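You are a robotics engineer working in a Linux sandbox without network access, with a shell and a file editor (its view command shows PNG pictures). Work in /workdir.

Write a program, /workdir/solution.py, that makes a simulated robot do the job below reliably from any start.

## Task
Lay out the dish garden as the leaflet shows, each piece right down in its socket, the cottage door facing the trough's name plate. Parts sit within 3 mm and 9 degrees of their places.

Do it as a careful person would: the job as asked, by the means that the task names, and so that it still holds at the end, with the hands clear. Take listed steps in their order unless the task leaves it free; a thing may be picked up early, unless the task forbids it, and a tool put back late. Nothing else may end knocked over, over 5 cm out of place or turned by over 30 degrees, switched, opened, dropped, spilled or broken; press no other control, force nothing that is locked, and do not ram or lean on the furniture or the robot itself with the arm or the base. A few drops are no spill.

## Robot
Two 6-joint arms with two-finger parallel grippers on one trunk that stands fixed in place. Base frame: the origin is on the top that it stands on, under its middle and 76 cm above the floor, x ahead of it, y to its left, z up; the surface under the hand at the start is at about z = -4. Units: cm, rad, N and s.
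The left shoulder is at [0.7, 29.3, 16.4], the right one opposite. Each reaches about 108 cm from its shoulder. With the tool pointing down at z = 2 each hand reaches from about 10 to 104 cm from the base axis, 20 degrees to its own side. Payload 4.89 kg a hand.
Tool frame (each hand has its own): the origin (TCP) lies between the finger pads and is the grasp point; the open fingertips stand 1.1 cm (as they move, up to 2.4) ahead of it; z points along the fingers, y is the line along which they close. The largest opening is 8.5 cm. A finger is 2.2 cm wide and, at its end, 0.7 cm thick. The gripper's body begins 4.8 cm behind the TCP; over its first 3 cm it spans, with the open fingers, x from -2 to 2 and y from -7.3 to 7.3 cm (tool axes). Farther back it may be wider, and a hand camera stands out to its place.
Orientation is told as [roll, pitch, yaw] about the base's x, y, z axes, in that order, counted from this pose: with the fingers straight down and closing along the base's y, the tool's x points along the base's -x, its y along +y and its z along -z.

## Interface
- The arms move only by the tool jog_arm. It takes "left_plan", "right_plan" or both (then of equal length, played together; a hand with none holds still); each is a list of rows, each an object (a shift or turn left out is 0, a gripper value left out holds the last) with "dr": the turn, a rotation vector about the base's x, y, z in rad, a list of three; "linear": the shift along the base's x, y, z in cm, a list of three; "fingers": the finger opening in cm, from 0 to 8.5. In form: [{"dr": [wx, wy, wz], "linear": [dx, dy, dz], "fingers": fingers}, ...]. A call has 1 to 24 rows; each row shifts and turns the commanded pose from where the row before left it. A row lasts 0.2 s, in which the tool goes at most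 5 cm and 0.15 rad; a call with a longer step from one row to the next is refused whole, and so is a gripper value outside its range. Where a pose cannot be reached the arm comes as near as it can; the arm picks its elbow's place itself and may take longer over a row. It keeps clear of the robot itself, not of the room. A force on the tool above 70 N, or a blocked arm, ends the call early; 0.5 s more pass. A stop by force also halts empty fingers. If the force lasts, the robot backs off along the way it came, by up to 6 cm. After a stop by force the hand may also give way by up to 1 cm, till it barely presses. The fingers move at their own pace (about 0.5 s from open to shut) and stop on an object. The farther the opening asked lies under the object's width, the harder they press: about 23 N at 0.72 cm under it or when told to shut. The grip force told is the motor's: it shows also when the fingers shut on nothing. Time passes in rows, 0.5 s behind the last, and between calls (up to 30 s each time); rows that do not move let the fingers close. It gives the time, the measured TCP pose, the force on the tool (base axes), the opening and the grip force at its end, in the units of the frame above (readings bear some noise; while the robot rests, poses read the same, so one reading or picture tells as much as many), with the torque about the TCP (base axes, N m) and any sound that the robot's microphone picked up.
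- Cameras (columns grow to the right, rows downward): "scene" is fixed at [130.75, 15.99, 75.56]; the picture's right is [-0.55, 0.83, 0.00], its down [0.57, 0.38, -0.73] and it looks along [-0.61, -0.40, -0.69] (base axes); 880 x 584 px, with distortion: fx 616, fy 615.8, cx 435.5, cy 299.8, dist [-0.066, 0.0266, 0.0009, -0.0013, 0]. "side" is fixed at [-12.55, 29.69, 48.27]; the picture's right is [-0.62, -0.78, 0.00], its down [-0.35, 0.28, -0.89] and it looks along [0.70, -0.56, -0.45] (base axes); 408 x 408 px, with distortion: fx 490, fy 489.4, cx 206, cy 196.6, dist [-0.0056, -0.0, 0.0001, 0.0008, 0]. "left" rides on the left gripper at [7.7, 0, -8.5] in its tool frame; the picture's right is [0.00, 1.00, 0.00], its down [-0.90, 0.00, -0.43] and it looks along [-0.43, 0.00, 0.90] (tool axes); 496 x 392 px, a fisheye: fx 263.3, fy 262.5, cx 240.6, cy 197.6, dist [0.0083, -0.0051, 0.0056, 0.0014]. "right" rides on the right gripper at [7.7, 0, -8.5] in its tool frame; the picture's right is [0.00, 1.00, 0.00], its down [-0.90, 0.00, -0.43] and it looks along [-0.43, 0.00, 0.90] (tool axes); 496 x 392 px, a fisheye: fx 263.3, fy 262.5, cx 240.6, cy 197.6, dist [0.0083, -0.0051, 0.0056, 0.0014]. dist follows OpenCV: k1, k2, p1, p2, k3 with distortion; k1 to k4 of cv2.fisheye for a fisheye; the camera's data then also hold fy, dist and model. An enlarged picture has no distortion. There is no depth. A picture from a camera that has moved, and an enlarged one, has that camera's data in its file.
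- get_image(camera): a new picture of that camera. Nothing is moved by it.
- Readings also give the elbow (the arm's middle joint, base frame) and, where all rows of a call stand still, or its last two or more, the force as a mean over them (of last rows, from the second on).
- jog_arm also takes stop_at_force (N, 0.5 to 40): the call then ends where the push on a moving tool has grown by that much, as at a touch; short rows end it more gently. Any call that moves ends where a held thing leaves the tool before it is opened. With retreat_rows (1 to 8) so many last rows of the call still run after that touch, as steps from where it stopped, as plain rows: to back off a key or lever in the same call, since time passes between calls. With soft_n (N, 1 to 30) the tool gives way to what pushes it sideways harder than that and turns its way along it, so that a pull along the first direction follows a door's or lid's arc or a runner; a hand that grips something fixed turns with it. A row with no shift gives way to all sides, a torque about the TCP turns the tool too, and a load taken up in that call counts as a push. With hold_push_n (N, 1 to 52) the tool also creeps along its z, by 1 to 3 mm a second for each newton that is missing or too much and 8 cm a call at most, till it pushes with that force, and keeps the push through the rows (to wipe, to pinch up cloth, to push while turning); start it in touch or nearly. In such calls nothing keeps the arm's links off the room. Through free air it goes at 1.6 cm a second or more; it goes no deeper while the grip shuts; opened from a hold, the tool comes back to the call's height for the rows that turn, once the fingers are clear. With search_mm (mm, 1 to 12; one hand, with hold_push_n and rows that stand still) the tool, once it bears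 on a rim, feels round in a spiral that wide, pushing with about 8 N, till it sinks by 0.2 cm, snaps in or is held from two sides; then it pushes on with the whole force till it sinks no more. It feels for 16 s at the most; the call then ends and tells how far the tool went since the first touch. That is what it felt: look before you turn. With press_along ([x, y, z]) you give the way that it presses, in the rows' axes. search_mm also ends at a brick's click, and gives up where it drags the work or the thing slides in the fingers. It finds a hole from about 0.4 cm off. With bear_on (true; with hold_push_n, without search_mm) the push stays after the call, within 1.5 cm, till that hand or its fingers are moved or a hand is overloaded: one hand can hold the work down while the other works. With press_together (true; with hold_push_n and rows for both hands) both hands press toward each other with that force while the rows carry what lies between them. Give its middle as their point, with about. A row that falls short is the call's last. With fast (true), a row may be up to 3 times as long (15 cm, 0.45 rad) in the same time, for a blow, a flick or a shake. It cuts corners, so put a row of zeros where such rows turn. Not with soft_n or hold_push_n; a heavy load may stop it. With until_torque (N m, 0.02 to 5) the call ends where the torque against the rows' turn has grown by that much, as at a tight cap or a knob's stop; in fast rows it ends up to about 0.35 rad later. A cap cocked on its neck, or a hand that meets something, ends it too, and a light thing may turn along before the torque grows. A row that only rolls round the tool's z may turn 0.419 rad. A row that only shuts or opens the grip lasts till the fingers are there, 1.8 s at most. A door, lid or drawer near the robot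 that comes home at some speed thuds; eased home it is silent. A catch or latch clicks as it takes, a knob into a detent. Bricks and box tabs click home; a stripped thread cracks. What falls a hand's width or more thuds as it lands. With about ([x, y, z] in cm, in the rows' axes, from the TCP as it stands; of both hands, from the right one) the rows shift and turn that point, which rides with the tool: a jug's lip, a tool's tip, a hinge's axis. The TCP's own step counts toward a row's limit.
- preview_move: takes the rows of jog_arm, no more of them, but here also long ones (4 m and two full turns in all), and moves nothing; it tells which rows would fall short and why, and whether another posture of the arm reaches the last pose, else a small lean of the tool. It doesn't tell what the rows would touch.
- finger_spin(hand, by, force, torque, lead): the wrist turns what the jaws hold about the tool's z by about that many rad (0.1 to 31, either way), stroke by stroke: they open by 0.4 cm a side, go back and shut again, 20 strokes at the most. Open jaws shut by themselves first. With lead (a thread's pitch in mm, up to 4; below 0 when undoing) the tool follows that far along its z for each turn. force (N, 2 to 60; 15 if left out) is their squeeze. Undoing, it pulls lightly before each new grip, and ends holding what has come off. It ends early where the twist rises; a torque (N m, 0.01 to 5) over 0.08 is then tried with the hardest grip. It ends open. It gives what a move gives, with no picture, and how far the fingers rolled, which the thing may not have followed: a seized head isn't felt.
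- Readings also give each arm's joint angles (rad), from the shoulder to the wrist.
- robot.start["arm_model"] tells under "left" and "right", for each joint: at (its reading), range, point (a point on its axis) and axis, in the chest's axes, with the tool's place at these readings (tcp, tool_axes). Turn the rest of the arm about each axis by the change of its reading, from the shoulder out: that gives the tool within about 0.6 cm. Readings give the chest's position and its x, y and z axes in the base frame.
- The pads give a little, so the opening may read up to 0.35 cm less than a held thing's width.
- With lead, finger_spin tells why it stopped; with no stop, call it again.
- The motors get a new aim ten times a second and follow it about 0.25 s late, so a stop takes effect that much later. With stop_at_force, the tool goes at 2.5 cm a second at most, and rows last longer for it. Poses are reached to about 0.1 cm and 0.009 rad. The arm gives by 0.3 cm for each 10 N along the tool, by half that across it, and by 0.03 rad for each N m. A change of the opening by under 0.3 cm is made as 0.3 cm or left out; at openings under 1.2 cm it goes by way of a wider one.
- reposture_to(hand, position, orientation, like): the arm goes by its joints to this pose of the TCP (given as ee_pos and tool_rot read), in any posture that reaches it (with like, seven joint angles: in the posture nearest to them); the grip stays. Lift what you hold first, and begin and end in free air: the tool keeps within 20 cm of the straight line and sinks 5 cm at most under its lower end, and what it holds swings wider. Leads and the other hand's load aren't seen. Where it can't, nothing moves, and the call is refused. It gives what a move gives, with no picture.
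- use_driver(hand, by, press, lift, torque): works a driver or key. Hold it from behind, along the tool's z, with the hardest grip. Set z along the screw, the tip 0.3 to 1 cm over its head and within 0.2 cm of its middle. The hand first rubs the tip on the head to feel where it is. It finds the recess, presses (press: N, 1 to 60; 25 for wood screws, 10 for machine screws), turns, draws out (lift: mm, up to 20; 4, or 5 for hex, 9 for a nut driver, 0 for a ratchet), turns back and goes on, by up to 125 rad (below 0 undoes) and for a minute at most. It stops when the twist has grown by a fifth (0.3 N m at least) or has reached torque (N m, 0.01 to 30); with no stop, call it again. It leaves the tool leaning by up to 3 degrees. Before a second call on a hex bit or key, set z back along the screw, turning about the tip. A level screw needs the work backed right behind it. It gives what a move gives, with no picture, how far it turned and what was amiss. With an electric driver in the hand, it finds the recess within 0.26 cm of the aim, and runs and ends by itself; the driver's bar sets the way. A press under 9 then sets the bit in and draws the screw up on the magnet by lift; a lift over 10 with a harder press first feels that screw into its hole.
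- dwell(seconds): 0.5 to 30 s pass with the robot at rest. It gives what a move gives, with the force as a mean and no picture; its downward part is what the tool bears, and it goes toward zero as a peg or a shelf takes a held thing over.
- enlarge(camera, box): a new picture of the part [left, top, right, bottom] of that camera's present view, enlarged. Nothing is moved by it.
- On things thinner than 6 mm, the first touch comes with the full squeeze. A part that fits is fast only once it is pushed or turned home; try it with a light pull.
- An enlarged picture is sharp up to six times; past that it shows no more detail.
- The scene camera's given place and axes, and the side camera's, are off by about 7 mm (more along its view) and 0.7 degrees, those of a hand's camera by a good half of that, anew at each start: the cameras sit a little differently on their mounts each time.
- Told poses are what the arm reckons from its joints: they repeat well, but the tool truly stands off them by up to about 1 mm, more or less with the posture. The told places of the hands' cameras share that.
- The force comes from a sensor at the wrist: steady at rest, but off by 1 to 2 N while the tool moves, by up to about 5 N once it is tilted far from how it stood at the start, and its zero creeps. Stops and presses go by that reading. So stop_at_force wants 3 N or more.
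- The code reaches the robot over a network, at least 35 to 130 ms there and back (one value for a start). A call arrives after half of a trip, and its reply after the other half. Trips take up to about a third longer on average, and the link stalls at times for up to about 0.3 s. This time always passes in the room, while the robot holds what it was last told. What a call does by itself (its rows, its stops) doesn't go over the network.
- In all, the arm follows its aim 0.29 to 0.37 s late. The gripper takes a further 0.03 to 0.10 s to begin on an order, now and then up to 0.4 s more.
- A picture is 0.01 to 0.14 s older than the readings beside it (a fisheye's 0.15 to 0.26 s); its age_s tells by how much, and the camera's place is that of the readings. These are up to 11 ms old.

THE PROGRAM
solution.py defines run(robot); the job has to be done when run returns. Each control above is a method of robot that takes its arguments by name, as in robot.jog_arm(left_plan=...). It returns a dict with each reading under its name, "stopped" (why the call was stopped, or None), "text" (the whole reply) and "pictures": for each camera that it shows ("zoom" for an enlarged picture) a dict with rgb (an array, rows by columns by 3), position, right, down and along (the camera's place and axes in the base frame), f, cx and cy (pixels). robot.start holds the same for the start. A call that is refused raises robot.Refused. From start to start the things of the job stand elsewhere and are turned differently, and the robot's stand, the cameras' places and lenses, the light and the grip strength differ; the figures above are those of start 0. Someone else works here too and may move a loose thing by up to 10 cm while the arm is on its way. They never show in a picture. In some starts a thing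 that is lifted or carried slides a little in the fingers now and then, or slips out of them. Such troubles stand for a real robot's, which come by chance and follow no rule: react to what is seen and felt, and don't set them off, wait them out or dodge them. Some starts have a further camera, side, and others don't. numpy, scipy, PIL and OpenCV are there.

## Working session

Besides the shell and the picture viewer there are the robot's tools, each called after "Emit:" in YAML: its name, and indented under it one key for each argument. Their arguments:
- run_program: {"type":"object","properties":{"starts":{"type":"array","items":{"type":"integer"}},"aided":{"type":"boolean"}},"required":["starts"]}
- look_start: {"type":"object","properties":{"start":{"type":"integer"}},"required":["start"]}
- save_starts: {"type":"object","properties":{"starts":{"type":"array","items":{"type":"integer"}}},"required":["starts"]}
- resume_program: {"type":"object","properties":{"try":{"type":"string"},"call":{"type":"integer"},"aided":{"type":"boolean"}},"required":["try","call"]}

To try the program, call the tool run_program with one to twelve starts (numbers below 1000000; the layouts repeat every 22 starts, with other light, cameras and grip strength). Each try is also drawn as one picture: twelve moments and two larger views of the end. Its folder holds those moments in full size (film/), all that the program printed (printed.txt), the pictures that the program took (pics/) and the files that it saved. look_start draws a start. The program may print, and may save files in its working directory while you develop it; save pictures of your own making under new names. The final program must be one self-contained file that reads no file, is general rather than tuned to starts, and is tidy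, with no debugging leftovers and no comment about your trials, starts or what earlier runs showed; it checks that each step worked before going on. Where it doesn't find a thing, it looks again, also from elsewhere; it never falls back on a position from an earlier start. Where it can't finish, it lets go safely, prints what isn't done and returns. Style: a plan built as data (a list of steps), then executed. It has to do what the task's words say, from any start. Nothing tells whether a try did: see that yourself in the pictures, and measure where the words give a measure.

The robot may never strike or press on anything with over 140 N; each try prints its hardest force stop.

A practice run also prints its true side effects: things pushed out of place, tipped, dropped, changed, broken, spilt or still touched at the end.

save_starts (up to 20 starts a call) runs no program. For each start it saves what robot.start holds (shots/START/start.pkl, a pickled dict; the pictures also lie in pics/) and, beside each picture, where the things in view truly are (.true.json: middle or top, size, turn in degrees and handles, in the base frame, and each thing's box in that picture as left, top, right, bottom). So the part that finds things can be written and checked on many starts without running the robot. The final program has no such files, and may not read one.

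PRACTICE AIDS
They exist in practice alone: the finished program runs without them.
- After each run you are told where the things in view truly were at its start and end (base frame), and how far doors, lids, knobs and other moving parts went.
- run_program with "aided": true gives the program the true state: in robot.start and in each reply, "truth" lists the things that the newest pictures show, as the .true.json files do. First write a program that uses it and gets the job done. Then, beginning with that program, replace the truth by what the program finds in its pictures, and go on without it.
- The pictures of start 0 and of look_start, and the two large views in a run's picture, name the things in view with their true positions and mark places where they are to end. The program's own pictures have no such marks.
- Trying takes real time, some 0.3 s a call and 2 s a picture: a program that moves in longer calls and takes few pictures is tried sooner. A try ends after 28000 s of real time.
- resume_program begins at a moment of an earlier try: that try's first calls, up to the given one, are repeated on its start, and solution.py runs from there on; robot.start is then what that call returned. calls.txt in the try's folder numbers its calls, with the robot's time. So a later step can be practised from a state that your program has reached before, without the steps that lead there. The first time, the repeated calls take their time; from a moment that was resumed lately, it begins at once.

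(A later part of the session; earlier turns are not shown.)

```bash
cd /workdir; cat src/m_scout.py
```

```text
# ---------------------------------------------------------------- getting about and looking round

# Sights are (azimuth, elevation) in degrees, from the thing looked at to the camera.
TROUGH_SIGHTS = {"left": [(150, 80), (90, 50), (180, 50), (30, 60)], "right": [(150, 45), (90, 55), (0, 70), (180, 80)]}
SURVEY_SIGHTS = [(120, 55), (200, 55)]
STUDY_SIGHTS = [(0, 70), (50, 35), (-50, 35), (120, 40), (-120, 40), (180, 55)]
SURVEY_SPOTS = [(-46, -19), (-52, -3), (-48, 15), (-30, -9), (-28, 14), (-8, 17), (0, -3), (12, 17), (26, 10), (26, -7),
                (19, -19), (-45, 32), (-20, 32), (5, 32), (25, 32), (-46, -31), (22, -31)]


class Scout:
    """Moves the arms, one at a time, and keeps track of the trough and the pieces."""

    def __init__(self, robot):
        self.rig = Rig(robot)
        self.space = self.rig.space
        self.pieces = [Piece(KINDS[step.piece], step) for step in LEAFLET]
        self.side, self.held = "left", None

    def others(self, but=None):
        return [piece for piece in self.pieces if piece.frame is not None and piece not in (but, self.held)]

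    def mind_pieces(self):
        self.space.tall = tall_solids(self.others())

    def go(self, posture, opening=None, effort=400):
        """Takes the working arm round all obstacles to a posture."""
        self.mind_pieces()
        path = self.space.route(self.side, posture, effort)
        if not path:
            raise Setback(f"the {self.side} arm found no way")
        self.rig.follow(self.side, path, opening)

    def rest(self):
        self.go(RESTS[self.side])

    def use(self, side):
        """Makes this the working arm; the other one goes to rest."""
        if side != self.side:
            self.rest()
            self.side = side

    def unfold(self):
        """Brings the right elbow forward under the wall bracket."""
        lift = self.space.postures["right"][1]
        for first in np.argsort(np.abs(ELBOW_GATE[:, 1] - lift)) if lift < -0.08 else ():
            if path := self.space.route("right", ELBOW_GATE[first], effort=30):
                return self.rig.follow("right", path + list(ELBOW_GATE[first + 1:]))

    def look(self, name, spot, radius):
        """A list with a camera's view of a spot; empty where the spot is out of its sight."""
        view = self.rig.look(name, around(spot, radius))
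        return [view] if view else []

    def look_from(self, spot, radius, sight, distance, sides=None):
        """A list with a hand camera's view of a spot from about that sight; empty where no arm gets there."""
        self.mind_pieces()
        for side in sides or (self.side, mate_of(self.side)):
            for posture in islice(viewing_postures(self.space, side, spot, direction(*sight), distance), 3):
                with suppress(Setback):
                    self.use(side)
                    self.go(posture, effort=100)
                    return self.look(side, spot, radius)
        return []

    def look_round(self, spot, radius, count, skip=0):
        """Close views of a spot from several sides, turned away from the leaflet."""
        x, y, _ = spot - carry(self.space.room, FURNITURE["leaflet stand"].frame[:3, 3])
        sights = [(np.arctan2(y, x) / DEG + azimuth, elevation) for azimuth, elevation in STUDY_SIGHTS[skip:]]
        return list(islice((view for sight in sights for view in self.look_from(spot, radius, sight, 22)), count))

    def look_across(self, spot, radius, axis, views):
        """A view across an axis through a spot, which tells one end from the other, unless these views have one."""
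        def slant(way):
            return abs(unit(way) @ axis)

        if min(slant(view.eye[:3, 3] - spot) for view in views) < 0.3:
            return []
        sights = sorted(((azimuth, 25) for azimuth in range(0, 360, 45)), key=lambda sight: slant(direction(*sight)))
        return next(filter(None, (self.look_from(spot, radius, sight, 22) for sight in sights[:4])), [])

    def look_over_table(self):
        """Enlarged scene views that together cover the table."""
        tiles = [[[x + a, y, z] for a in (-18, 18) for y in (-26, 22) for z in (-4, 3)] for x in (-45, -17, 14)]
        return [view for tile in tiles if (view := self.rig.look("scene", carry(self.space.room, tile)))]

    def unhidden(self, views, piece):
        """The views, minding that the other pieces may hide this one."""
        return [view.behind(in_the_way(self.others(piece))) for view in views]

    def find_the_trough(self):
        """Finds the trough, and by its rings how the cameras sit."""
        sightings = (find_trough(replace(self.rig.look(name), blockers=[])) for name in ["scene", *self.rig.cameras])
        trough = next((trough for trough in sightings if trough is not None), None)
        if trough is None:
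            raise Setback("the trough is nowhere in sight")
        self.space.room[:] = self.space.trough[:] = trough
        views = []
        for side in ("left", "right"):
            self.use(side)
            if side == "right":
                self.unfold()
            for sight in TROUGH_SIGHTS[side]:
                views += self.look_from(trough[:3, 3], 16, sight, 32, [side])
            self.rest()
            if side == "left":
                views += self.look("scene", trough[:3, 3], 18)
            self.space.room[:] = self.space.trough[:] = trough = calibrate(trough, views)
            note("trough", trough[:3, 3], yaw_of(trough), len(views), [c.mount[:3, 3] for c in self.rig.cameras.values()])  #DBG

    def watch_trough(self):
        """Sees whether the trough has slid, with all that it and its board bear; gives the views of it."""
        before = self.space.trough.copy()
        views = self.look("scene", before[:3, 3], 17)
        for view in views:
            now = track_trough(before, view.behind(in_the_way(self.pieces)))
            if now is not None and np.dot(apart(before, now), (1, TROUGH_X[1])) > 0.15:
                note("SLID", (now - before)[:3, 3], yaw_of(now) - yaw_of(before))  #DBG
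                for piece in self.others():
                    if ground_under(before, piece.middle) > TABLE_Z:
                        piece.frame = now @ inv(before) @ piece.frame
                self.space.trough[:] = now
        return views

    def lookouts(self, last_seen):
        """Yields new views of the table, each time with older ones that may help; first round the spot last seen."""
        spots = list(carry(self.space.room, [[*spot, TABLE_Z + 2] for spot in SURVEY_SPOTS]))
        if last_seen is not None:
            spots.sort(key=lambda spot: np.linalg.norm(spot - last_seen))
            yield self.look_from(last_seen, 14, (120, 70), 32), self.look("scene", last_seen, 14)
        for sight in SURVEY_SIGHTS:
            self.rest()
            self.watch_trough()
            wide = self.look_over_table()
            yield wide, []
            for spot in spots:
                yield self.look_from(spot, 14, sight, 32), wide

    def find(self, wanted):
        """Looks round till the places of these pieces are known, or there is nowhere left to look."""
        for new, older in self.lookouts(wanted[0].last_seen):
            discover(self.pieces, new, older, self.space)
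            while unsure := [piece for piece in self.others() if piece.quality < SURE and not piece.studied]:
                self.study(unsure[0])
                if unsure[0].frame is None:
                    discover(self.pieces, new, older, self.space)
            if all(piece.frame is not None for piece in wanted):
                return

    def find_the_pieces(self):
        self.find(self.pieces)

    def study(self, piece):
        """Looks at a piece from several sides, to tell how it lies; forgets its place if it isn't there."""
        spot, radius = piece.middle, piece.kind.shape.radius + 3.5
        views = self.look_round(spot, radius, 2) + self.look("scene", spot, radius)
        search = views and Search(piece.kind, self.unhidden(views, piece), spot, 2.6, self.space)
        finding = best_of([search.standing(), search.tumbled(), search.around(piece.frame)] if search else [])
        if finding.quality > POSSIBLE and not finding.standing:
            spot = carry(finding.frame, piece.kind.shape.middle)
            if profile := self.look_across(spot, radius, finding.frame[:3, 2], views):
                views += profile
                search = Search(piece.kind, self.unhidden(views, piece), spot, 1.6, self.space)
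                finding = best_of([search.standing(), search.tumbled(6), search.around(finding.frame)])
        note("study", piece, finding, views=self.unhidden(views, piece))  #DBG
        if finding.quality > LIKELY:
            piece.found(finding, studied=True)
        else:
            piece.rejected.append((spot, finding))
            piece.lost(spot)
            discover(self.pieces, views, [], self.space)

    def locate(self, piece):
        """Makes sure that a piece's pose is known well enough to choose a hold; tells whether it is."""
        for _ in range(5):
            if piece.frame is None:
                self.find([piece])
            if piece.frame is None:
                likeliest = best_of(finding for _, finding in piece.rejected)
                if likeliest.quality < POSSIBLE:
                    return False
                piece.rejected.clear()
                piece.found(likeliest, studied=True)
            if piece.standing or piece.studied:
                return True
            self.study(piece)
        return False

    def confirm(self, piece):
        """Measures a piece anew from the hand that is about to take it; tells whether it is still as it seemed."""
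        shape = piece.kind.shape
        views = [view for name in (self.side, "scene") for view in self.look(name, piece.middle, shape.radius + 2)]
        views = self.unhidden(views, piece)
        if not views:
            return piece.studied
        if piece.studied:
            prior = (standing_on(piece.frame[2, 3], piece.frame) if piece.standing
                     else near(piece.frame, 0.2, 0.04, about=shape.middle))
            fit = refine(shape, piece.frame, views, prior, (0.35, 0.2, 0.12))
            finding = Finding(quality(shape, fit, views), fit.frame, piece.standing)
            good = finding.quality > max(0.7 * piece.quality, POSSIBLE)
        else:
            finding = Search(piece.kind, views, piece.middle, 1.4, self.space).upright_or_leaning()
            good = finding.standing and finding.quality > 0.68
        note("confirm", piece, finding, good, views=views)  #DBG
        if good:
            piece.frame = finding.frame
        else:
            piece.standing = piece.studied = False
        return good
```

```bash
cd /workdir; cat src/d_paints.py src/f_sight.py
```

```text
# ---------------------------------------------------------------- colours

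SHADE_FLOOR = 4.0
BOARD_COLOUR = np.array([5.09, 0.20, -0.36])
NEUTRAL = np.array([0.02, -0.08])
# Log brightness, redness and blueness of each paint once the board has its own colour, then how
# far its strength and its hue stray. What "leaves" look like is left open.
PAINTS = {
    "wood": (4.7, 0.25, -0.41, 0.075, 0.04), "leaves": (4.0, 0.0, -0.5, 1.0, 1.0),
    "moss": (4.3, -0.19, -0.96, 0.25, 0.10), "ring": (5.3, 0.10, -0.28, 0.08, 0.05),
    "glaze": (4.5, -0.10, 0.05, 0.20, 0.15),
    "plaster": (5.1, 0.10, -0.20, 0.06, 0.03), "recess": (4.8, 0.11, -0.22, 0.05, 0.03),
    "white": (5.1, 0.11, -0.19, 0.07, 0.03), "stem": (4.8, 0.16, -0.24, 0.07, 0.025),
    "stone": (4.4, 0.09, -0.17, 0.065, 0.03), "slate": (4.2, 0.04, -0.17, 0.055, 0.03),
    "bore": (3.4, 0.07, -0.15, 0.08, 0.06), "blue": (4.25, -0.16, 0.29, 0.22, 0.12),
    "amber": (4.6, 0.26, -0.83, 0.16, 0.06), "panes": (4.3, 0.27, -0.85, 0.55, 0.08),
    "brick": (4.5, 0.79, -0.36, 0.11, 0.05), "flue": (3.65, 0.74, -0.28, 0.16, 0.06),
    "clay": (4.65, 0.64, -0.54, 0.10, 0.05), "red": (4.15, 1.42, -0.33, 0.40, 0.15),
    "yellow": (4.45, 0.30, -1.95, 0.75, 0.10), "timber": (4.0, 0.48, -0.47, 0.11, 0.055),
    "water": (3.1, -0.28, 0.17, 0.25, 0.10), "deck": (4.6, 0.41, -0.52, 0.09, 0.035),
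    "rail": (4.2, 0.96, -0.47, 0.22, 0.16), "soil": (3.55, 0.52, -0.55, 0.14, 0.07),
    "straw": (4.45, 0.48, -1.13, 0.18, 0.05), "lime": (3.95, -0.47, -1.23, 0.17, 0.10),
    "pink": (4.25, 0.84, 0.15, 0.13, 0.11), "teal": (4.2, -0.84, -0.11, 0.24, 0.08),
}
PAINT_NAMES = list(PAINTS)
PAINT_TABLE = np.array(list(PAINTS.values()), np.float32)
WOOD, LEAVES, MOSS, NOTHING = 0, 1, 2, -1
BRIGHTNESS_SPREAD = 0.5


def colours_of(rgb):
    """Log brightness, and how much more red and more blue there is than green."""
    red, green, blue = np.moveaxis(np.log(rgb + SHADE_FLOOR), -1, 0)
    return np.stack([(red + green + blue) / 3, red - green, blue - green], axis=-1)


def paint_density(colours, paints):
    """The density of these paints at these colours, and their highest density."""
    light, red, blue, strength, hue = np.moveaxis(PAINT_TABLE[paints], -1, 0)
    way = unit(np.stack([red, blue], axis=-1) - NEUTRAL).astype(np.float32)
    off_red, off_blue = colours[..., 1] - red, colours[..., 2] - blue
    square = (((colours[..., 0] - light) / BRIGHTNESS_SPREAD) ** 2
              + ((off_red * way[..., 0] + off_blue * way[..., 1]) / strength) ** 2
              + ((off_blue * way[..., 0] - off_red * way[..., 1]) / hue) ** 2)
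    return np.exp(-square / 2) / (strength * hue), 1 / (strength * hue)


def likeness(colours, paints):
    """From 0 to 1, how sure it is that these colours are these paints rather than wood, moss or anything else."""
    density, peak = paint_density(colours, paints)
    rivals = sum(np.where(np.asarray(paints) == rival, 0, paint_density(colours, rival)[0]) for rival in (WOOD, MOSS))
    return density / (density + rivals + 0.01 * peak)
# ---------------------------------------------------------------- pictures and fitting shapes to them

@dataclass
class Camera:
    """How a camera really sits on its mount, and its colour cast."""
    name: str
    mount: np.ndarray = field(default_factory=lambda: np.eye(4))
    cast: np.ndarray = field(default_factory=lambda: np.zeros(3, np.float32))


@dataclass
class View:
    """An undistorted picture, with the place of its camera, which may be off by about `slack`.

    Its blockers are the things that may hide others in it. A wary view doesn't trust what is seen
    against a blocker either, unless that is plain.
    """
    camera: Camera
    rgb: np.ndarray
    told: np.ndarray
    focal: float
    centre: np.ndarray
    blockers: list
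    slack: float
    wary: bool = False

    @classmethod
    def of(cls, camera, picture, blockers=()):
        axes = Rotation.from_matrix(np.column_stack([picture[key] for key in ("right", "down", "along")]))
        return cls(camera, np.ascontiguousarray(picture["rgb"]), pose(picture["position"], axes.as_matrix()),
                   float(picture["f"]), np.array([picture["cx"], picture["cy"]], float) - 0.5, list(blockers),
                   0.06 if camera.name in SIDES else 0.2)

    @property
    def eye(self):
        return self.told @ self.camera.mount

    def behind(self, blockers):
        return replace(self, blockers=self.blockers + list(blockers))

    def without(self, shape):
        return replace(self, blockers=[blocker for blocker in self.blockers if blocker[0] is not shape])

    def project(self, points):
        """Pixels and depths of points."""
        local = carry(inv(self.eye), points)
        depth = np.maximum(local[..., 2], 1e-3)
        return local[..., :2] / depth[..., None] * self.focal + self.centre, depth

    def rays(self, pixels):
        flat = (np.asarray(pixels, float) - self.centre) / self.focal
        return unit(np.concatenate([flat, np.ones(flat.shape[:-1] + (1,))], axis=-1)) @ self.eye[:3, :3].T

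    def holds(self, pixels, border=2):
        return np.all((pixels > border) & (pixels < np.array(self.rgb.shape[1::-1]) - 1 - border), axis=-1)

    def sample(self, pixels, blur=0.0):
        """The picture at a grid of pixels, smoothed over about `blur` pixels."""
        size = 2 * int(blur / 2) + 1
        rgb = cv2.blur(self.rgb, (size, size)) if size > 1 else self.rgb
        pixels = pixels.astype(np.float32)
        return cv2.remap(rgb, pixels[..., 0], pixels[..., 1], cv2.INTER_LINEAR,
                         borderMode=cv2.BORDER_REPLICATE).astype(np.float32)

    def colours(self, rgb):
        return colours_of(rgb) - self.camera.cast

    def open_range(self, points):
        """How far the view reaches toward each point before a blocker ends it; 0 outside the picture."""
        flat, eye = points.reshape(-1, 3), self.eye[:3, 3]
        ranges, rays = np.where(self.holds(self.project(flat)[0]), np.inf, 0), unit(flat - eye)
        for shape, frame in self.blockers:
            middle = carry(frame, shape.middle) - eye
            close = np.flatnonzero((ranges > 0) & (middle @ middle - (rays @ middle) ** 2 < (shape.radius + 0.3) ** 2))
            for batch in np.array_split(close, -(-len(close) // 4000)) if len(close) else ():
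                depth, _ = shape.cast(carry(inv(frame), eye), rays[batch] @ frame[:3, :3], swell=0.06)
                if self.wary and not shape.plain:
                    depth[np.isfinite(depth)] = 0
                ranges[batch] = np.minimum(ranges[batch], depth)
        return ranges.reshape(points.shape[:-1])

    def shows(self, points):
        return self.open_range(points) > np.linalg.norm(points - self.eye[:3, 3], axis=-1) - 0.2

    def sharpness(self, point):
        """Pixels to a cm at a point."""
        return self.focal / self.project(point)[1]


Edges = namedtuple("Edges", "points pixels normals paints scale")
# An edge found in a picture is a plane through the camera, in which a point of the shape should lie.
Match = namedtuple("Match", "points normals heights weights")


def visible_edges(shape, frame, view, spacing):
    """Spots where the view should show an edge of the shape, with the paints on both sides."""
    eye = carry(inv(frame), view.eye[:3, 3])
    points, tangents = shape.outline(eye, spacing)
    ranges, rays = np.linalg.norm(points - eye, axis=1), unit(points - eye)
    across = np.cross(rays, tangents)
    keep = (np.linalg.norm(across, axis=1) > 0.25) & view.shows(carry(frame, points))
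    keep[keep] = shape.cast(eye, rays[keep], swell=-0.02)[0] > ranges[keep] - 0.05
    points, tangents, across = points[keep], tangents[keep], unit(across[keep])
    sides = []
    for sign in (-1, 1):
        rays = unit(points + sign * 0.04 * across - eye)
        reach, parts = shape.cast(eye, rays)
        reach = np.minimum(reach, 1e3)
        sides.append((shape.paints[parts], reach, shape.normals(eye + reach[:, None] * rays, parts)))
    (paint_a, reach_a, normal_a), (paint_b, reach_b, normal_b) = sides
    crease = (np.abs(reach_a - reach_b) > 0.5) | (np.sum(normal_a * normal_b, axis=1) < 0.85)
    real = ((paint_a != paint_b) | (paint_a != NOTHING) & crease) & (paint_a != LEAVES) & (paint_b != LEAVES)
    pixels, depths = view.project(carry(frame, points))
    normals = unit((view.project(carry(frame, points + 0.01 * tangents))[0] - pixels)[:, ::-1] * [1, -1])
    sideways = view.project(carry(frame, points + 0.01 * across))[0] - pixels
    normals *= np.sign(np.sum(normals * sideways, axis=1))[:, None]
    found = Edges(points, pixels, normals, np.column_stack([paint_a, paint_b]), view.focal / depths)
    return Edges(*(values[real] for values in found))


def fitting_paints(paints, before, after):
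    """How well the colours on both sides of possible edges suit the paints expected there."""
    fit = 1.0
    for own, other, colours in ((paints[:, :1], paints[:, 1:], before), (paints[:, 1:], paints[:, :1], after)):
        like = likeness(colours, np.where(own == NOTHING, other, own))
        fit = fit * np.where(own == NOTHING, 1 - 0.6 * like, 0.2 + 0.8 * like)
    return fit


def match_edges(view, edges, reach):
    """Looks across each expected edge, up to `reach` cm each way, for a step between the right paints."""
    count, side = 12, 3
    if not len(edges.points):
        return Match(edges.points, edges.points, np.zeros(0), np.zeros(0))
    step = np.maximum(reach * edges.scale / count, 0.8)
    offsets = np.arange(-count - side, count + side + 1) * step[:, None]
    lines = edges.pixels[:, None] + offsets[..., None] * edges.normals[:, None]
    along = np.maximum(0.035 * edges.scale, 1.0)[:, None] * edges.normals[:, ::-1] * [1, -1]
    rgb = sum(view.sample(lines + k * along[:, None]) for k in (-1, 0, 1)) / 3
    ahead, behind = rgb[:, side + 1:1 - side], rgb[:, side - 1:-1 - side]
    change = 2 * (ahead - behind) / (ahead + behind + 4 * SHADE_FLOOR)
    light = change.mean(-1, keepdims=True)
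    strength = np.sqrt(light[..., 0] ** 2 + 3 * np.sum((change - light) ** 2, -1))
    colours = view.colours(rgb)
    score = strength / (strength + 0.15) * fitting_paints(edges.paints, colours[:, :-2 * side], colours[:, 2 * side:])
    score *= np.exp(-0.5 * (offsets[:, side:-side] / (0.8 * reach * edges.scale[:, None] + 1)) ** 2)
    peak = (strength[:, 1:-1] >= strength[:, :-2]) & (strength[:, 1:-1] >= strength[:, 2:])
    best = 1 + np.argmax(score[:, 1:-1] * peak, axis=1)
    rows = np.arange(len(best))
    low, top, high = (strength[rows, best + k] for k in (-1, 0, 1))
    offset = (best - count + np.clip((high - low) / (2 * (2 * top - low - high) + 1e-6), -0.5, 0.5)) * step
    weights = np.clip(score[rows, best] * peak[rows, best - 1] / 0.3, 0, 1) * (top > 0.04)
    found = edges.pixels + offset[:, None] * edges.normals
    normals = unit(np.cross(view.rays(found - along), view.rays(found + along)))
    return Match(edges.points, normals, normals @ view.eye[:3, 3], weights)


def misses(match, frame, shift=0.0):
    """How far each spot lies from the edge matched to it."""
    return np.sum(match.normals * (carry(frame, match.points) + shift), axis=1) - match.heights


Fit = namedtuple("Fit", "frame shifts")
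EDGE_SPACING, EDGE_NOISE = 0.2, 0.07


def refine(shape, frame, views, prior, reaches=(0.6, 0.35, 0.2, 0.12)):
    """Moves a shape till its edges lie on those in the views, each of which may be off by its slack.

    `prior` gives, for a pose, a vector of how unlikely it is, in standard deviations.
    """
    shifts = np.zeros((len(views), 3))
    slacks = np.repeat([view.slack for view in views], 3)
    size = 6 + 3 * len(views)
    for reach in reaches:
        matches = [match_edges(view, visible_edges(shape, shifted(frame, shift), view, EDGE_SPACING), reach)
                   for view, shift in zip(views, shifts)]
        for _ in range(3):
            doubt = prior(frame)
            slopes = np.zeros((len(doubt), size))
            slopes[:, :6] = np.array([prior(nudged(frame, twist)) - doubt for twist in 1e-4 * np.eye(6)]).T / 1e-4
            normal = slopes.T @ slopes + np.diag(np.r_[np.full(6, 0.1), slacks ** -2.0])
            pull = slopes.T @ doubt + np.r_[np.zeros(6), shifts.ravel() / slacks ** 2]
            for index, match in enumerate(matches):
                miss = misses(match, frame, shifts[index])
                slopes = np.zeros((len(miss), size))
                slopes[:, :3] = slopes[:, 6 + 3 * index:9 + 3 * index] = match.normals
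                slopes[:, 3:6] = np.cross(match.points @ frame[:3, :3].T, match.normals)
                weighted = slopes.T * match.weights / (1 + (3 * miss / reach) ** 2) / (EDGE_NOISE + reach / 4) ** 2
                normal, pull = normal + weighted @ slopes, pull + weighted @ miss
            step = -np.linalg.solve(normal, pull)
            frame, shifts = nudged(frame, step[:6]), shifts + step[6:].reshape(-1, 3)
    return Fit(frame, shifts)


def near(frame, shift_spread, turn_spread, axes=np.eye(3), about=np.zeros(3)):
    """A prior: the pose is close to this one, with spreads along and round these axes at a point of its own."""
    def prior(other):
        shift = (carry(other, about) - carry(frame, about)) @ axes
        return np.r_[shift / shift_spread, turn_of(other[:3, :3] @ frame[:3, :3].T) @ axes / turn_spread]
    return prior


POT_IN_LEAVES = 0.3


class Patch:
    """A small square of a view, taken across the line of sight to a spot."""

    def __init__(self, view, spot, half, cell):
        self.spot, self.cell, self.eye = spot, cell, view.eye[:3, 3]
        self.sight, self.range = unit(spot - self.eye), np.linalg.norm(spot - self.eye)
        right = unit(np.cross(view.eye[:3, 1], self.sight))
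        self.axes = np.array([right, np.cross(self.sight, right)])
        points = self.grid(half)
        self.colours = view.colours(view.sample(view.project(points)[0], cell * view.sharpness(spot)))
        self.open_range = view.open_range(points)
        self.shown = np.float32(self.open_range > self.range - 2.0)
        self.maps = {}

    def grid(self, half):
        steps = np.arange(-int(half / self.cell), int(half / self.cell) + 1) * self.cell
        return self.spot + np.stack(np.meshgrid(steps, steps), axis=-1) @ self.axes

    def cells(self, points):
        """Column and row offsets from the middle cell at which points are seen."""
        rays = points - self.eye
        return rays @ self.axes.T * (self.range / (rays @ self.sight))[..., None] / self.cell

    def like(self, paint):
        if paint not in self.maps:
            self.maps[paint] = np.float32(likeness(self.colours, paint))
        return self.maps[paint]

    def paints(self, shape, rotation):
        """The depths and paints that a shape would show with its middle at the spot."""
        rays = unit(self.grid(shape.radius + 0.5) - self.eye)
        depths, parts = shape.cast(shape.middle + (self.eye - self.spot) @ rotation, rays.reshape(-1, 3) @ rotation)
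        return depths.reshape(rays.shape[:2]), shape.paints[parts].reshape(rays.shape[:2])

    def sketch(self, shape, rotation):
        """Those depths, the cells of leaves, and for each paint its cells and the ones just outside beside them."""
        depths, paints = self.paints(shape, rotation)
        kernel = np.ones((2 * int(0.45 / self.cell) + 1,) * 2, np.uint8)
        leaves = paints == LEAVES
        outside = (cv2.dilate(np.uint8(leaves), kernel, iterations=2) == 0) & (paints == NOTHING)
        areas = [(paint, paints == paint) for paint in np.unique(paints[paints > LEAVES])]
        return depths, leaves, [(paint, own, (cv2.dilate(np.uint8(own), kernel) > 0) & outside) for paint, own in areas]

    def misplaced(self, shape):
        """For each cell, how much more of a pot's paint it shows than leaves would."""
        return self.like(shape.mark) - POT_IN_LEAVES

    def scores(self, shape, rotation):
        """For each place of the shape's middle: how well its paints agree, and what share of it is in sight."""
        depths, leaves, areas = self.sketch(shape, rotation)
        inside = sum((own for _, own, _ in areas), np.zeros(depths.shape, np.float32))
        shown = cv2.matchTemplate(self.shown, inside, cv2.TM_CCORR)
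        if leaves.any():
            misplaced = cv2.matchTemplate(self.misplaced(shape) * self.shown, np.float32(leaves), cv2.TM_CCORR)
            shown += np.maximum(misplaced, 0)
        agreed = sum(cv2.matchTemplate(self.like(paint) * self.shown, np.float32(own) - around, cv2.TM_CCORR)
                     for paint, own, around in areas)
        return agreed / np.maximum(shown, 0.3 * inside.sum() + 1), np.minimum(shown / (inside.sum() + 1), 1)


def edges_borne_out(shape, frame, view):
    """From 0 to 1, for each spot on the shape's visible edges, how well the view shows an edge there."""
    edges = visible_edges(shape, frame, view, EDGE_SPACING)
    match = match_edges(view, edges, 0.15)
    return match.weights * np.exp(-0.5 * (misses(match, frame) / (0.06 + 0.8 / edges.scale)) ** 2)


def agreement(shape, frame, view):
    """From 0 to 1, how well a view bears out the paints and edges of a shape; and how much that view counts."""
    middle = carry(frame, shape.middle)
    patch = Patch(view, middle, shape.radius + 0.5, 0.12)
    depths, leaves, areas = patch.sketch(shape, frame[:3, :3])
    shown, behind = patch.open_range > depths - 0.2, patch.open_range > patch.range + 1.0
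    painted = sum(np.sum(own & shown) for _, own, _ in areas)
    seen = painted + max(patch.misplaced(shape)[leaves & shown].sum(), 0)
    if seen < 20:
        return 0.0, 0.0
    paints = sum(patch.like(paint)[own & shown].sum() - 0.5 * patch.like(paint)[around & behind].sum()
                 for paint, own, around in areas)
    close = edges_borne_out(shape, frame, view)
    share = seen / np.isfinite(depths).sum()
    agreed = (max(paints, 0) + painted * close.sum() / max(len(close), 1)) / (2 * seen)
    return agreed, share * min(np.sqrt(view.sharpness(middle) / 40), 1)


def quality(shape, fit, views):
    """The agreement of all views together; it sinks where they hardly show the shape."""
    agreed, counts = np.array([agreement(shape, shifted(fit.frame, shift), view)
                               for view, shift in zip(views, fit.shifts)]).T
    strain = max(np.linalg.norm(shift) / max(view.slack, 0.06) for view, shift in zip(views, fit.shifts))
    return agreed @ counts / max(counts.sum(), 0.3) - 0.02 * max(strain - 3, 0)


def level_fit(shape, frame, view, yaw_spread=0.002):
    """The pose of a shape that can only have slid a little, and the share of its edges that the view bears out."""
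    prior = near(frame, np.array([0.4, 0.4, 0.04]), np.array([0.002, 0.002, yaw_spread]))
    best = frame, 0.0
    for start in 0.5 * np.array([0 * X, X, Y, -X, -Y]):
        fitted = refine(shape, shifted(frame, start), [replace(view, slack=0.01)], prior, (0.35, 0.2, 0.1)).frame
        close = edges_borne_out(shape, fitted, view)
        if (share := close.sum() / max(len(close), 25)) > best[1] + 0.08:
            best = fitted, share
        if share > 0.75:
            break
    return best


def displacement(view, shape, frame, in_front):
    """How far to the side a view shows a shape from where that is; nothing if it hardly shows the shape."""
    fitted, share = level_fit(shape, frame, view.without(shape).behind(in_front))
    REG.append((view.camera.name[0], round(float(share), 2), (fitted - frame)[:2, 3].round(2).tolist()))  #DBG
    return (fitted - frame)[:3, 3] * (share > 0.3)


def registered(view, shape, frame, in_front):
    """The view moved sideways, so that it shows a shape where that is known to be."""
    offset = displacement(view, shape, frame, in_front)
    return replace(view, told=shifted(view.told, -offset), slack=0.04) if offset.any() else view


def fit_about(shape, frame, views, axes, spreads, wide_spreads):
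    """The pose and quality of a shape that should be within the spreads of this pose, along and round these axes.

    A pose within the wide spreads is taken only where it suits the views clearly better.
    """
    def fitted(start, spreads, reaches):
        prior = near(frame, np.array(spreads[:3]), np.array(spreads[3:]), axes, shape.middle)
        fit = refine(shape, start, views, prior, reaches)
        return fit.frame, quality(shape, fit, views), np.sum(prior(fit.frame) ** 2)

    close = fitted(frame, spreads, (0.4, 0.2, 0.12))
    middle = pose(carry(frame, shape.middle))
    twists = [np.zeros(6)] + [size * wide_spreads[k] * np.eye(6)[k] for k in range(6) if wide_spreads[k] > 0.12
                              for size in ((-1.5, 1.5) if close[1] > 0.6 else (-3, -1.5, 1.5, 3))]
    starts = [nudged(middle, np.r_[axes @ twist[:3], axes @ twist[3:]]) @ inv(middle) @ frame for twist in twists]
    fits = [fitted(start, wide_spreads, (0.5, 0.3, 0.2, 0.12)) for start in starts]
    wide = max(fits, key=lambda fit: fit[1] - 0.005 * fit[2])
    return (wide if wide[1] - 0.005 * wide[2] > close[1] + 0.06 else close)[:2]
```

```bash
cd /workdir; cat src/h_bench.py src/i_finding.py
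```

```text
# ---------------------------------------------------------------- the trough, its board, and what hides them

ROUND_SOCKETS = [(-10.8, -5.6, 1.2), (-6.0, -5.5, 1.2), (2.0, -5.5, 1.2), (-10.6, 0.0, 0.5), (-5.2, 1.2, 0.3),
                 (-0.4, 1.2, 0.3), (11.0, 1.4, 0.35), (-10.1, 5.8, 0.5), (-5.6, 6.2, 0.35),
                 (1.8, 6.6, 0.3), (5.8, 6.6, 0.3), (8.0, 6.6, 0.3), (12.0, 6.6, 0.3)]
SQUARE_SOCKETS = [(8.7, -4.5, 2.31, 1.81), (4.7, 1.7, 1.31, 1.31)]
RING_Z, RING_WIDTH = 0.665, 0.383
# The blocks on the board that the kit came in: middle, half sizes and top.
HOLDERS = [(-47.25, -12.5, 1.15, 1.15, -1.8), (-39.25, -12.5, 2.0, 2.0, -2.0), (-47.25, 1.9, 3.25, 0.86, -1.8),
           (-39.25, 1.9, 2.86, 0.86, -1.8), (-39.25, -5.2, 2.86, 0.86, -1.8), (-39.25, 9.0, 1.85, 1.85, -2.0),
           (-31.25, 9.0, 0.97, 0.97, -1.8), (-31.25, 1.9, 1.15, 1.15, -1.8), (-31.25, -5.2, 0.97, 0.97, -1.8),
           (20.8, 9.0, 1.15, 1.15, -1.8), (20.8, -5.2, 1.85, 1.85, -2.0), (20.8, -12.5, 1.85, 1.85, -2.0)]
TABLE = block(TABLE_X, TABLE_Y, (-80, TABLE_Z))
BELOW_SOCKETS = block(TROUGH_X, TROUGH_Y, (-9, -0.4))
TRAY = [block(BOARD_X, BOARD_Y, (-9, BOARD_Z)), block(TROUGH_X, TROUGH_Y, (-9, MOSS_Z)),
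        *[block((x - 0.35, x + 0.35), TROUGH_Y, (-9, TROUGH_TOP)) for x in (-13.55, 13.55)],
        *[block(TROUGH_X, (y - 0.35, y + 0.35), (-9, TROUGH_TOP)) for y in (-9.05, 9.05)],
        *[block((x - a, x + a), (y - b, y + b), (-9, top)) for x, y, a, b, top in HOLDERS]]


def ring_parts():
    parts = []
    for paint, grown, top in (("ring", RING_WIDTH, RING_Z), ("moss", 0, RING_Z + 0.002)):
        zs = top - 0.004, top
        parts += [lathe(paint, [(r + grown, z) for z in zs], (x, y), 16 if r < 1 else 24) for x, y, r in ROUND_SOCKETS]
        parts += [stack(paint, [(a + grown, b + grown, z) for z in zs], (x, y)) for x, y, a, b in SQUARE_SOCKETS]
    return parts


def shape_of(solids, plain):
    signs = np.array([[i, j, k] for i in (-1, 1) for j in (-1, 1) for k in (-1, 1)])
    return Shape([Part("wood", carry(solid.frame, signs * solid.half)) for solid in solids], plain=plain)


def hull_of(balls):
    ways = unit([[i, j, k] for i in (-1, 0, 1) for j in (-1, 0, 1) for k in (-1, 0, 1) if (i + j + k) % 2])
    return Part("wood", (balls[:, None, :3] + 1.15 * balls[:, None, 3:] * ways).reshape(-1, 3))


RINGS = Shape(ring_parts())
TRAY_SHAPE = shape_of(TRAY, True)
SCREENS = [shape_of([FURNITURE["leaflet"], FURNITURE["leaflet stand"]], False), shape_of([FURNITURE["counter"]], True)]
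LINK_SHAPES = [Shape([hull_of(balls[k:k + 4]) for k in range(0, len(balls) - 1, 3)]) for balls in LINK_BALLS]


@lru_cache(maxsize=None)
def finger_shape(opening):
    face, tip = opening / 2, fingertip(opening)
    finger = [cuboid("wood", (-1.15, 1.15), (face, face + 0.8), (tip - 3.8, tip)),
              stack("wood", [(0.8, 0.35, tip - 0.4), (0.9, 0.75, tip - 1.6), (0.9, 0.75, tip - 4)], (0, face + 0.8)),
              hull_of(finger_balls(opening)[38:54])]
    return Shape(finger + [Part("wood", part.corners * [1, -1, 1]) for part in finger])


def arm_blockers(side, q, tool, opening, own_camera):
    """The shapes of an arm; for the camera that rides on it, only its fingers matter."""
    fingers = [(finger_shape(round(opening, 1)), tool)]
    if own_camera:
        return fingers
    links = [(shape, MIRROR[side] @ frame[0]) for shape, frame in zip(LINK_SHAPES, link_frames(q))]
    return fingers + links + [(HAND_SHAPE, tool)]


HAND_SHAPE = Shape([hull_of(BODY_BALLS)])


def within(points, xs, ys, border=0.0):
    return ((np.abs(points[..., 0] - np.mean(xs)) < np.ptp(xs) / 2 + border)
            & (np.abs(points[..., 1] - np.mean(ys)) < np.ptp(ys) / 2 + border))


def impassable(space):
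    """The solids that no piece can be inside of."""
    return space.furniture() + placed([TABLE], space.room) + placed([TRAY[0], BELOW_SOCKETS], space.trough)


def ground_under(trough, points):
    """The height of the table, the board or the moss under points."""
    local = carry(inv(trough), points)
    return np.select([within(local, TROUGH_X, TROUGH_Y), within(local, BOARD_X, BOARD_Y)], [MOSS_Z, BOARD_Z], TABLE_Z)


def level_grid(xs, ys, z, cell):
    x, y = np.meshgrid(np.arange(xs[0], xs[1] + 1e-6, cell), np.arange(ys[0], ys[1] + 1e-6, cell))
    return np.stack([x, y, np.full(x.shape, z)], axis=-1)


def moss_pattern(points):
    """Where, among level points of the trough's frame, moss is to be seen."""
    sockets = [drum(r, (-9, 9), (x, y)) for x, y, r in ROUND_SOCKETS]
    sockets += [block((x - a, x + a), (y - b, y + b), (-9, 9)) for x, y, a, b in SQUARE_SOCKETS]
    rings = np.abs(distance_to(sockets, points, 1.0) - RING_WIDTH / 2) < 0.3
    stream = np.abs(points[..., 0] + 2.8) < 0.8
    return np.float32(within(points, (-13.2, 13.2), (-8.7, 8.7)) & ~rings & ~stream)


def spot_trough(view, middle, span, yaws, cell):
    """The trough's pose that suits a view best within `span` of `middle`, and how well it does."""
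    half = 18.0
    points = level_grid(*((at - span - half, at + span + half) for at in middle[:2]), RING_Z, cell)
    pixels = view.project(points)[0]
    moss = likeness(view.colours(view.sample(pixels, cell * view.sharpness(middle))), MOSS)
    moss = np.float32(moss * view.holds(pixels))
    square = level_grid((-half, half), (-half, half), 0, cell)
    best = (-1.0, None)
    for yaw in yaws:
        pattern = moss_pattern(square @ spin(yaw * Z))
        scores = cv2.matchTemplate(moss, pattern, cv2.TM_CCOEFF) / (pattern.var() * pattern.size)
        _, score, _, (column, row) = cv2.minMaxLoc(scores)
        if score > best[0]:
            best = (score, pose([*(points[row, column, :2] + half), 0], spin(yaw * Z)))
    return best


def yaw_of(frame):
    return np.arctan2(frame[1, 0], frame[0, 0])


def find_trough(view):
    """The trough's pose in a wide view of the table, or None."""
    _, rough = spot_trough(view, np.array([60.0, 0, 0]), 55, np.arange(0, 180, 5) * DEG, 0.5)
    yaws = yaw_of(rough) + (np.arange(-4, 5) + [[0], [180]]).ravel() * DEG
    score, frame = spot_trough(view, rough[:3, 3], 3, yaws, 0.2)
    return frame if score > 0.4 else None


def track_trough(trough, view):
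    """The trough's pose in a view of the place where it was, or None."""
    frame, share = level_fit(RINGS, trough, view, 0.02)
    REG.append(("track", round(float(share), 2)))  #DBG
    if share < 0.45:
        rough = spot_trough(view, trough[:3, 3], 12, yaw_of(trough) + np.arange(-30, 31, 1.5) * DEG, 0.25)[1]
        frame, share = level_fit(RINGS, rough, view, 0.02)
    return frame if share > 0.45 else None


def ring_match(trough, view):
    """The edges of the rings on the moss, as found in a view whose camera may be off by a cm or two."""
    view = view.without(TRAY_SHAPE)
    rough = spot_trough(view, trough[:3, 3], 3.5, yaw_of(trough) + np.arange(-1, 2) * DEG, 0.15)[1]
    starts = [shifted(rough, depth * unit(rough[:3, 3] - view.eye[:3, 3])) for depth in (0, -1.1, 1.1)]
    fits = [refine(RINGS, start, [view], near(start, 0.7, 0.02), (0.4, 0.3, 0.2, 0.12)) for start in starts]
    frames = [shifted(fit.frame, fit.shifts[0]) for fit in fits]
    frame = max(frames, key=lambda frame: edges_borne_out(RINGS, frame, view).sum())
    match = match_edges(view, visible_edges(RINGS, frame, view, 0.4), 0.1)
    return match._replace(weights=match.weights * (np.abs(misses(match, frame)) < 0.1))


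def calibrate(trough, views):
    """Sets the mounts and colour casts of the views' cameras by the rings on the moss; gives the trough's pose."""
    cameras = list({view.camera.name: view.camera for view in views}.values())
    owners = [[camera.name for camera in cameras].index(view.camera.name) for view in views]
    spreads = np.r_[3.0, 3.0, 0.02, np.concatenate([MOUNT_SPREADS[camera.name == "scene"] for camera in cameras]),
                    np.full(3 * len(views), 0.04)]
    seen = [(ring_match(trough, view), view.eye) for view in views]

    def unpack(values):
        mounts = values[3:3 + 6 * len(cameras)].reshape(-1, 6)
        return (nudged(trough, np.r_[values[:2], 0, 0, 0, values[2]]), pose(mounts[:, :3], spin(mounts[:, 3:])),
                values[3 + mounts.size:].reshape(-1, 3))

    def residuals(scaled):
        frame, mounts, shifts = unpack(scaled * spreads)
        return np.concatenate([scaled] + [
            misses(match, eye @ inv(view.told @ mounts[owner]) @ shifted(frame, shift)) * match.weights / EDGE_NOISE
            for view, owner, shift, (match, eye) in zip(views, owners, shifts, seen)])

    trough, mounts, _ = unpack(least_squares(residuals, np.zeros(len(spreads)), max_nfev=8).x * spreads)
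    board = carry(trough, np.vstack([level_grid((-25, 24), (11, 15), BOARD_Z, 0.5).reshape(-1, 3),
                                     level_grid((-22, -16), (-14, 11), BOARD_Z, 0.5).reshape(-1, 3)]))
    for camera, mount in zip(cameras, mounts):
        camera.mount = mount
        samples = np.vstack([view.sample(view.project(board)[0][None])[0][view.shows(board)]
                             for view in views if view.camera is camera])
        if len(samples) > 50:
            camera.cast = np.float32(np.median(colours_of(samples), axis=0) - BOARD_COLOUR)
    return trough


MOUNT_SPREADS = {False: [0.3, 0.3, 0.6, 0.006, 0.006, 0.006], True: [0.6, 0.6, 1.0, 0.012, 0.012, 0.012]}
# ---------------------------------------------------------------- finding pieces

Finding = namedtuple("Finding", "quality frame standing")
UNSEEN = Finding(0.0, None, False)
SURE, CLEAR, LIKELY, POSSIBLE, FAINT = 0.75, 0.65, 0.55, 0.35, 0.25
HALF_TURN = pose(rotation=spin(np.pi * Z))


def tilt_of(frame):
    return angle_between(frame[..., :3, 2], Z)


def standing_on(level, frame):
    """A prior: the piece stands upright at this level, near this pose."""
    def prior(other):
        return np.r_[other[:2, 2] / 0.004, (other[2, 3] - level) / 0.04, other[:2, 3] - frame[:2, 3]]
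    return prior


def best_of(findings):
    return max([UNSEEN, *findings], key=lambda finding: finding.quality)


def facing(shape, frame, views):
    """How much better the colours suit this pose than the one half a turn on, over the cm2 where they differ."""
    total = 0.0
    for view in views:
        patch = Patch(view, carry(frame, shape.middle), shape.radius + 0.5, 0.1)
        (depths, ours), (_, theirs) = (patch.paints(shape, turned[:3, :3]) for turned in (frame, frame @ HALF_TURN))
        cells = (ours != theirs) & (np.minimum(ours, theirs) > LEAVES) & (patch.open_range > depths - 0.2)
        if cells.any():
            (a, peak_a), (b, peak_b) = (paint_density(patch.colours[cells], paints[cells]) for paints in (ours, theirs))
            total += np.log((a / peak_a + 0.01) / (b / peak_b + 0.01)).sum() * patch.cell ** 2
    return total


class Search:
    """Looks in some views for a piece of a kind whose middle is within `span` of a spot."""

    def __init__(self, kind, views, spot, span, space):
        self.kind, self.shape, self.space, self.solids = kind, kind.shape, space, impassable(space)
        self.views = views = [replace(view, wary=True) for view in views]
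        steps = np.arange(-span, span + 1e-6, 0.2)
        places = spot + np.stack(np.meshgrid(steps, steps, np.arange(-2.1, 2.2, 0.3)), axis=-1).reshape(-1, 3)
        over_table = within(carry(inv(space.room), places), TABLE_X, TABLE_Y, -0.5)
        self.places = places[over_table & (distance_to(self.solids, places, 1.0) > 0.2)]
        self.heights = self.places[:, 2] - ground_under(space.trough, self.places)
        self.patches = [Patch(view, spot, self.shape.radius + 2.0 + span, 0.2) for view in views]
        self.worths = [min(np.sqrt(view.sharpness(spot) / 40), 1) for view in views]
        size = len(self.patches[0].shown) - len(self.patches[0].grid(self.shape.radius + 0.5)) + 1
        self.lookups = [np.clip(np.round(patch.cells(self.places)).astype(int) + size // 2, 0, size - 1) @ [1, size]
                        for patch in self.patches]

    def placed(self, rotation, count=None):
        """The score and pose of the best place for this rotation, by the paints in the first `count` views."""
        if not len(self.places):
            return -1.0, None
        agreed = counted = 0.0
        for patch, worth, lookup in zip(self.patches[:count], self.worths, self.lookups):
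            score, share = patch.scores(self.shape, rotation)
            agreed += (worth * score * share).ravel()[lookup]
            counted += (worth * share).ravel()[lookup]
        gap = np.abs(self.heights + ((self.kind.body.corners - self.shape.middle) @ rotation[2]).min())
        scores = agreed / np.maximum(counted, 0.3) - 0.08 * np.minimum(gap, 1.5)
        best = scores.argmax()
        return scores[best], pose(self.places[best] - rotation @ self.shape.middle, rotation)

    def rough(self, rotations, count):
        if len(rotations) > 100:
            rotations = sorted(rotations, key=lambda rotation: -self.placed(rotation, 1)[0])[:60]
        found = sorted((self.placed(rotation) for rotation in rotations), key=lambda entry: -entry[0])
        return [frame for score, frame in found[:count] if score > FAINT]

    def settle(self, frame, standing):
        """What comes of fitting the piece's edges, starting at this pose."""
        levels = ground_under(self.space.trough, frame[:3, 3] + 0.6 * np.array([X, Y, -X, -Y]))
        level = levels[np.abs(levels - frame[2, 3]).argmin()]
        prior = standing_on(level, frame) if standing else near(frame, 0.4, 0.3, about=self.shape.middle)
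        fit = refine(self.shape, frame, self.views, prior, (0.5, 0.3, 0.15))
        if self.kind.repeats == 1 and facing(self.shape, fit.frame, self.views) < 0:
            fit = fit._replace(frame=fit.frame @ HALF_TURN)
        sunk = -distance_to(self.solids, carry(fit.frame, self.kind.body.corners), 1.0).min()
        doubt = 0.3 * max(sunk - 0.4, 0)
        if not standing:
            reach = around(carry(fit.frame, self.shape.middle), self.shape.radius)
            by_a_step = np.ptp(ground_under(self.space.trough, reach)) > 0
            off_rest = 0 if by_a_step else angle_between(self.kind.rests, fit.frame[2, :3]).min()
            doubt += 0.04 + 0.015 * tilt_of(fit.frame) + np.interp(off_rest / DEG, (6, 14), (0, 0.07))
        return Finding(quality(self.shape, fit, self.views) - doubt, fit.frame, standing)

    def standing(self):
        return best_of(self.settle(frame, True) for frame in self.rough(self.kind.upright(), 2))

    def around(self, frame):
        """The best finding that starts from about this pose's rotation, or from one that looks alike."""
        turned = [self.placed((frame @ turn)[:3, :3])[1] for turn in [np.eye(4)] + self.kind.look_alikes()]
        return best_of(self.settle(start, False) for start in turned if start is not None)

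    def upright_or_leaning(self):
        standing = self.standing()
        return best_of([standing, self.settle(standing.frame, False)]) if standing.quality > 0 else standing

    def tumbled(self, starts=18):
        frames = self.rough(np.concatenate([self.kind.upright(), self.kind.tumbled()]), starts)
        best = best_of(self.settle(frame, False) for frame in frames)
        return best_of([best, self.around(best.frame)]) if best.quality > POSSIBLE else best


def marked_spots(view, marks, space):
    """For each of these paints, the places on the table where the view shows a patch of it, with its strength."""
    cell = 0.3
    points = carry(space.room, level_grid((TABLE_X[0] - 2, TABLE_X[1]), TABLE_Y, 0, cell))
    points[..., 2] = ground_under(space.trough, points) + 2.0
    shown = replace(view, wary=True).shows(points) & (distance_to(space.furniture(), points, 2.0) > 0.5)
    if not shown.any():
        return {}
    colours = view.colours(view.sample(view.project(points)[0], 0.2 * np.median(view.sharpness(points[shown]))))
    spots = {}
    for mark in marks:
        like = np.float32(likeness(colours, mark) * shown)
        blobs = cv2.GaussianBlur(like, (0, 0), 0.7 / cell) - cv2.GaussianBlur(like, (0, 0), 2.5 / cell)
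        peaks = (blobs > 0.12) & (blobs >= cv2.dilate(blobs, np.ones((15, 15), np.uint8)))
        spots[mark] = list(zip(blobs[peaks], points[peaks] - 0.4 * Z))
    return spots


def views_of(views, spot, count=2):
    """The views that show a spot best, each from another place."""
    probes = spot + 1.5 * np.vstack([np.eye(3), -np.eye(3)[:2], np.zeros(3)])
    ranked = sorted(((view.shows(probes).mean() ** 2 * np.sqrt(view.sharpness(spot)), index)
                     for index, view in enumerate(views)), reverse=True)
    chosen = []
    for worth, index in ranked:
        sight = views[index].eye[:3, 3] - spot
        if worth > 0.4 and all(angle_between(sight, other.eye[:3, 3] - spot) > 0.1 for other in chosen):
            chosen.append(views[index])
    return chosen[:count]


@dataclass(eq=False)
class Piece:
    """A piece of the kit: its step in the plan, its pose where that is known, and how well it is known."""
    kind: Kind
    step: tuple = None
    frame: np.ndarray = None
    standing: bool = False
    quality: float = 0.0
    studied: bool = False
    seated: bool = False
    last_seen: np.ndarray = None
    rejected: list = field(default_factory=list)
    shunned: list = field(default_factory=list)

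    @property
    def middle(self):
        return carry(self.frame, self.kind.shape.middle)

    def found(self, finding, studied=False):
        (self.quality, self.frame, self.standing), self.studied, self.seated = finding, studied, False

    def lost(self, near_spot):
        self.found(UNSEEN)
        self.last_seen = near_spot


def in_the_way(pieces, but=None):
    return [(piece.kind.shape, piece.frame) for piece in pieces if piece.frame is not None and piece is not but]


def is_taken(pieces, point):
    return any(shape.distance(carry(inv(frame), point)) < 0.5 for shape, frame in in_the_way(pieces))


def discover(pieces, new_views, other_views, space):
    """Looks through the new views for the pieces whose places aren't known, the surest first.

    A faint likeness is worth following up only for a piece that has not led astray more than once.
    """
    marks = {piece.kind.mark for piece in pieces if piece.frame is None}
    spots = {mark: [] for mark in marks}
    for view in new_views:
        for mark, found in marked_spots(view.behind(in_the_way(pieces)), marks, space).items():
            spots[mark] += found
    for thorough, enough in ((False, SURE), (True, LIKELY)):
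        views = [view.behind(in_the_way(pieces)) for view in new_views + other_views]
        offers = []
        for kind in dict.fromkeys(piece.kind for piece in pieces if piece.frame is None):
            for spot in [spot for spot in distinct(spots[kind.mark]) if not is_taken(pieces, spot)][:8]:
                if chosen := views_of(views, spot):
                    search = Search(kind, chosen, spot, 2.6, space)
                    offers.append((best_of([search.standing(), search.tumbled(6) if thorough else UNSEEN]), kind))
        for finding, kind in sorted(offers, key=lambda offer: -offer[0].quality):
            piece = next((piece for piece in pieces if piece.kind is kind and piece.frame is None), None)
            if piece and finding.quality > (FAINT if thorough and len(piece.rejected) < 2 else enough):
                middle = carry(finding.frame, kind.shape.middle)
                doubted = sum(np.linalg.norm(middle - spot) < 2 for spot, _ in piece.rejected)
                if doubted <= (finding.quality > SURE) and not is_taken(pieces, middle):
                    piece.found(finding)
                    note("found", piece, finding)  #DBG


def distinct(spots):
    """The spots by falling strength, without those that lie by a stronger one."""
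    kept = []
    for _, spot in sorted(spots, key=lambda entry: -entry[0]):
        if all(np.linalg.norm(spot - other) > 2.2 for other in kept):
            kept.append(spot)
    return kept
```

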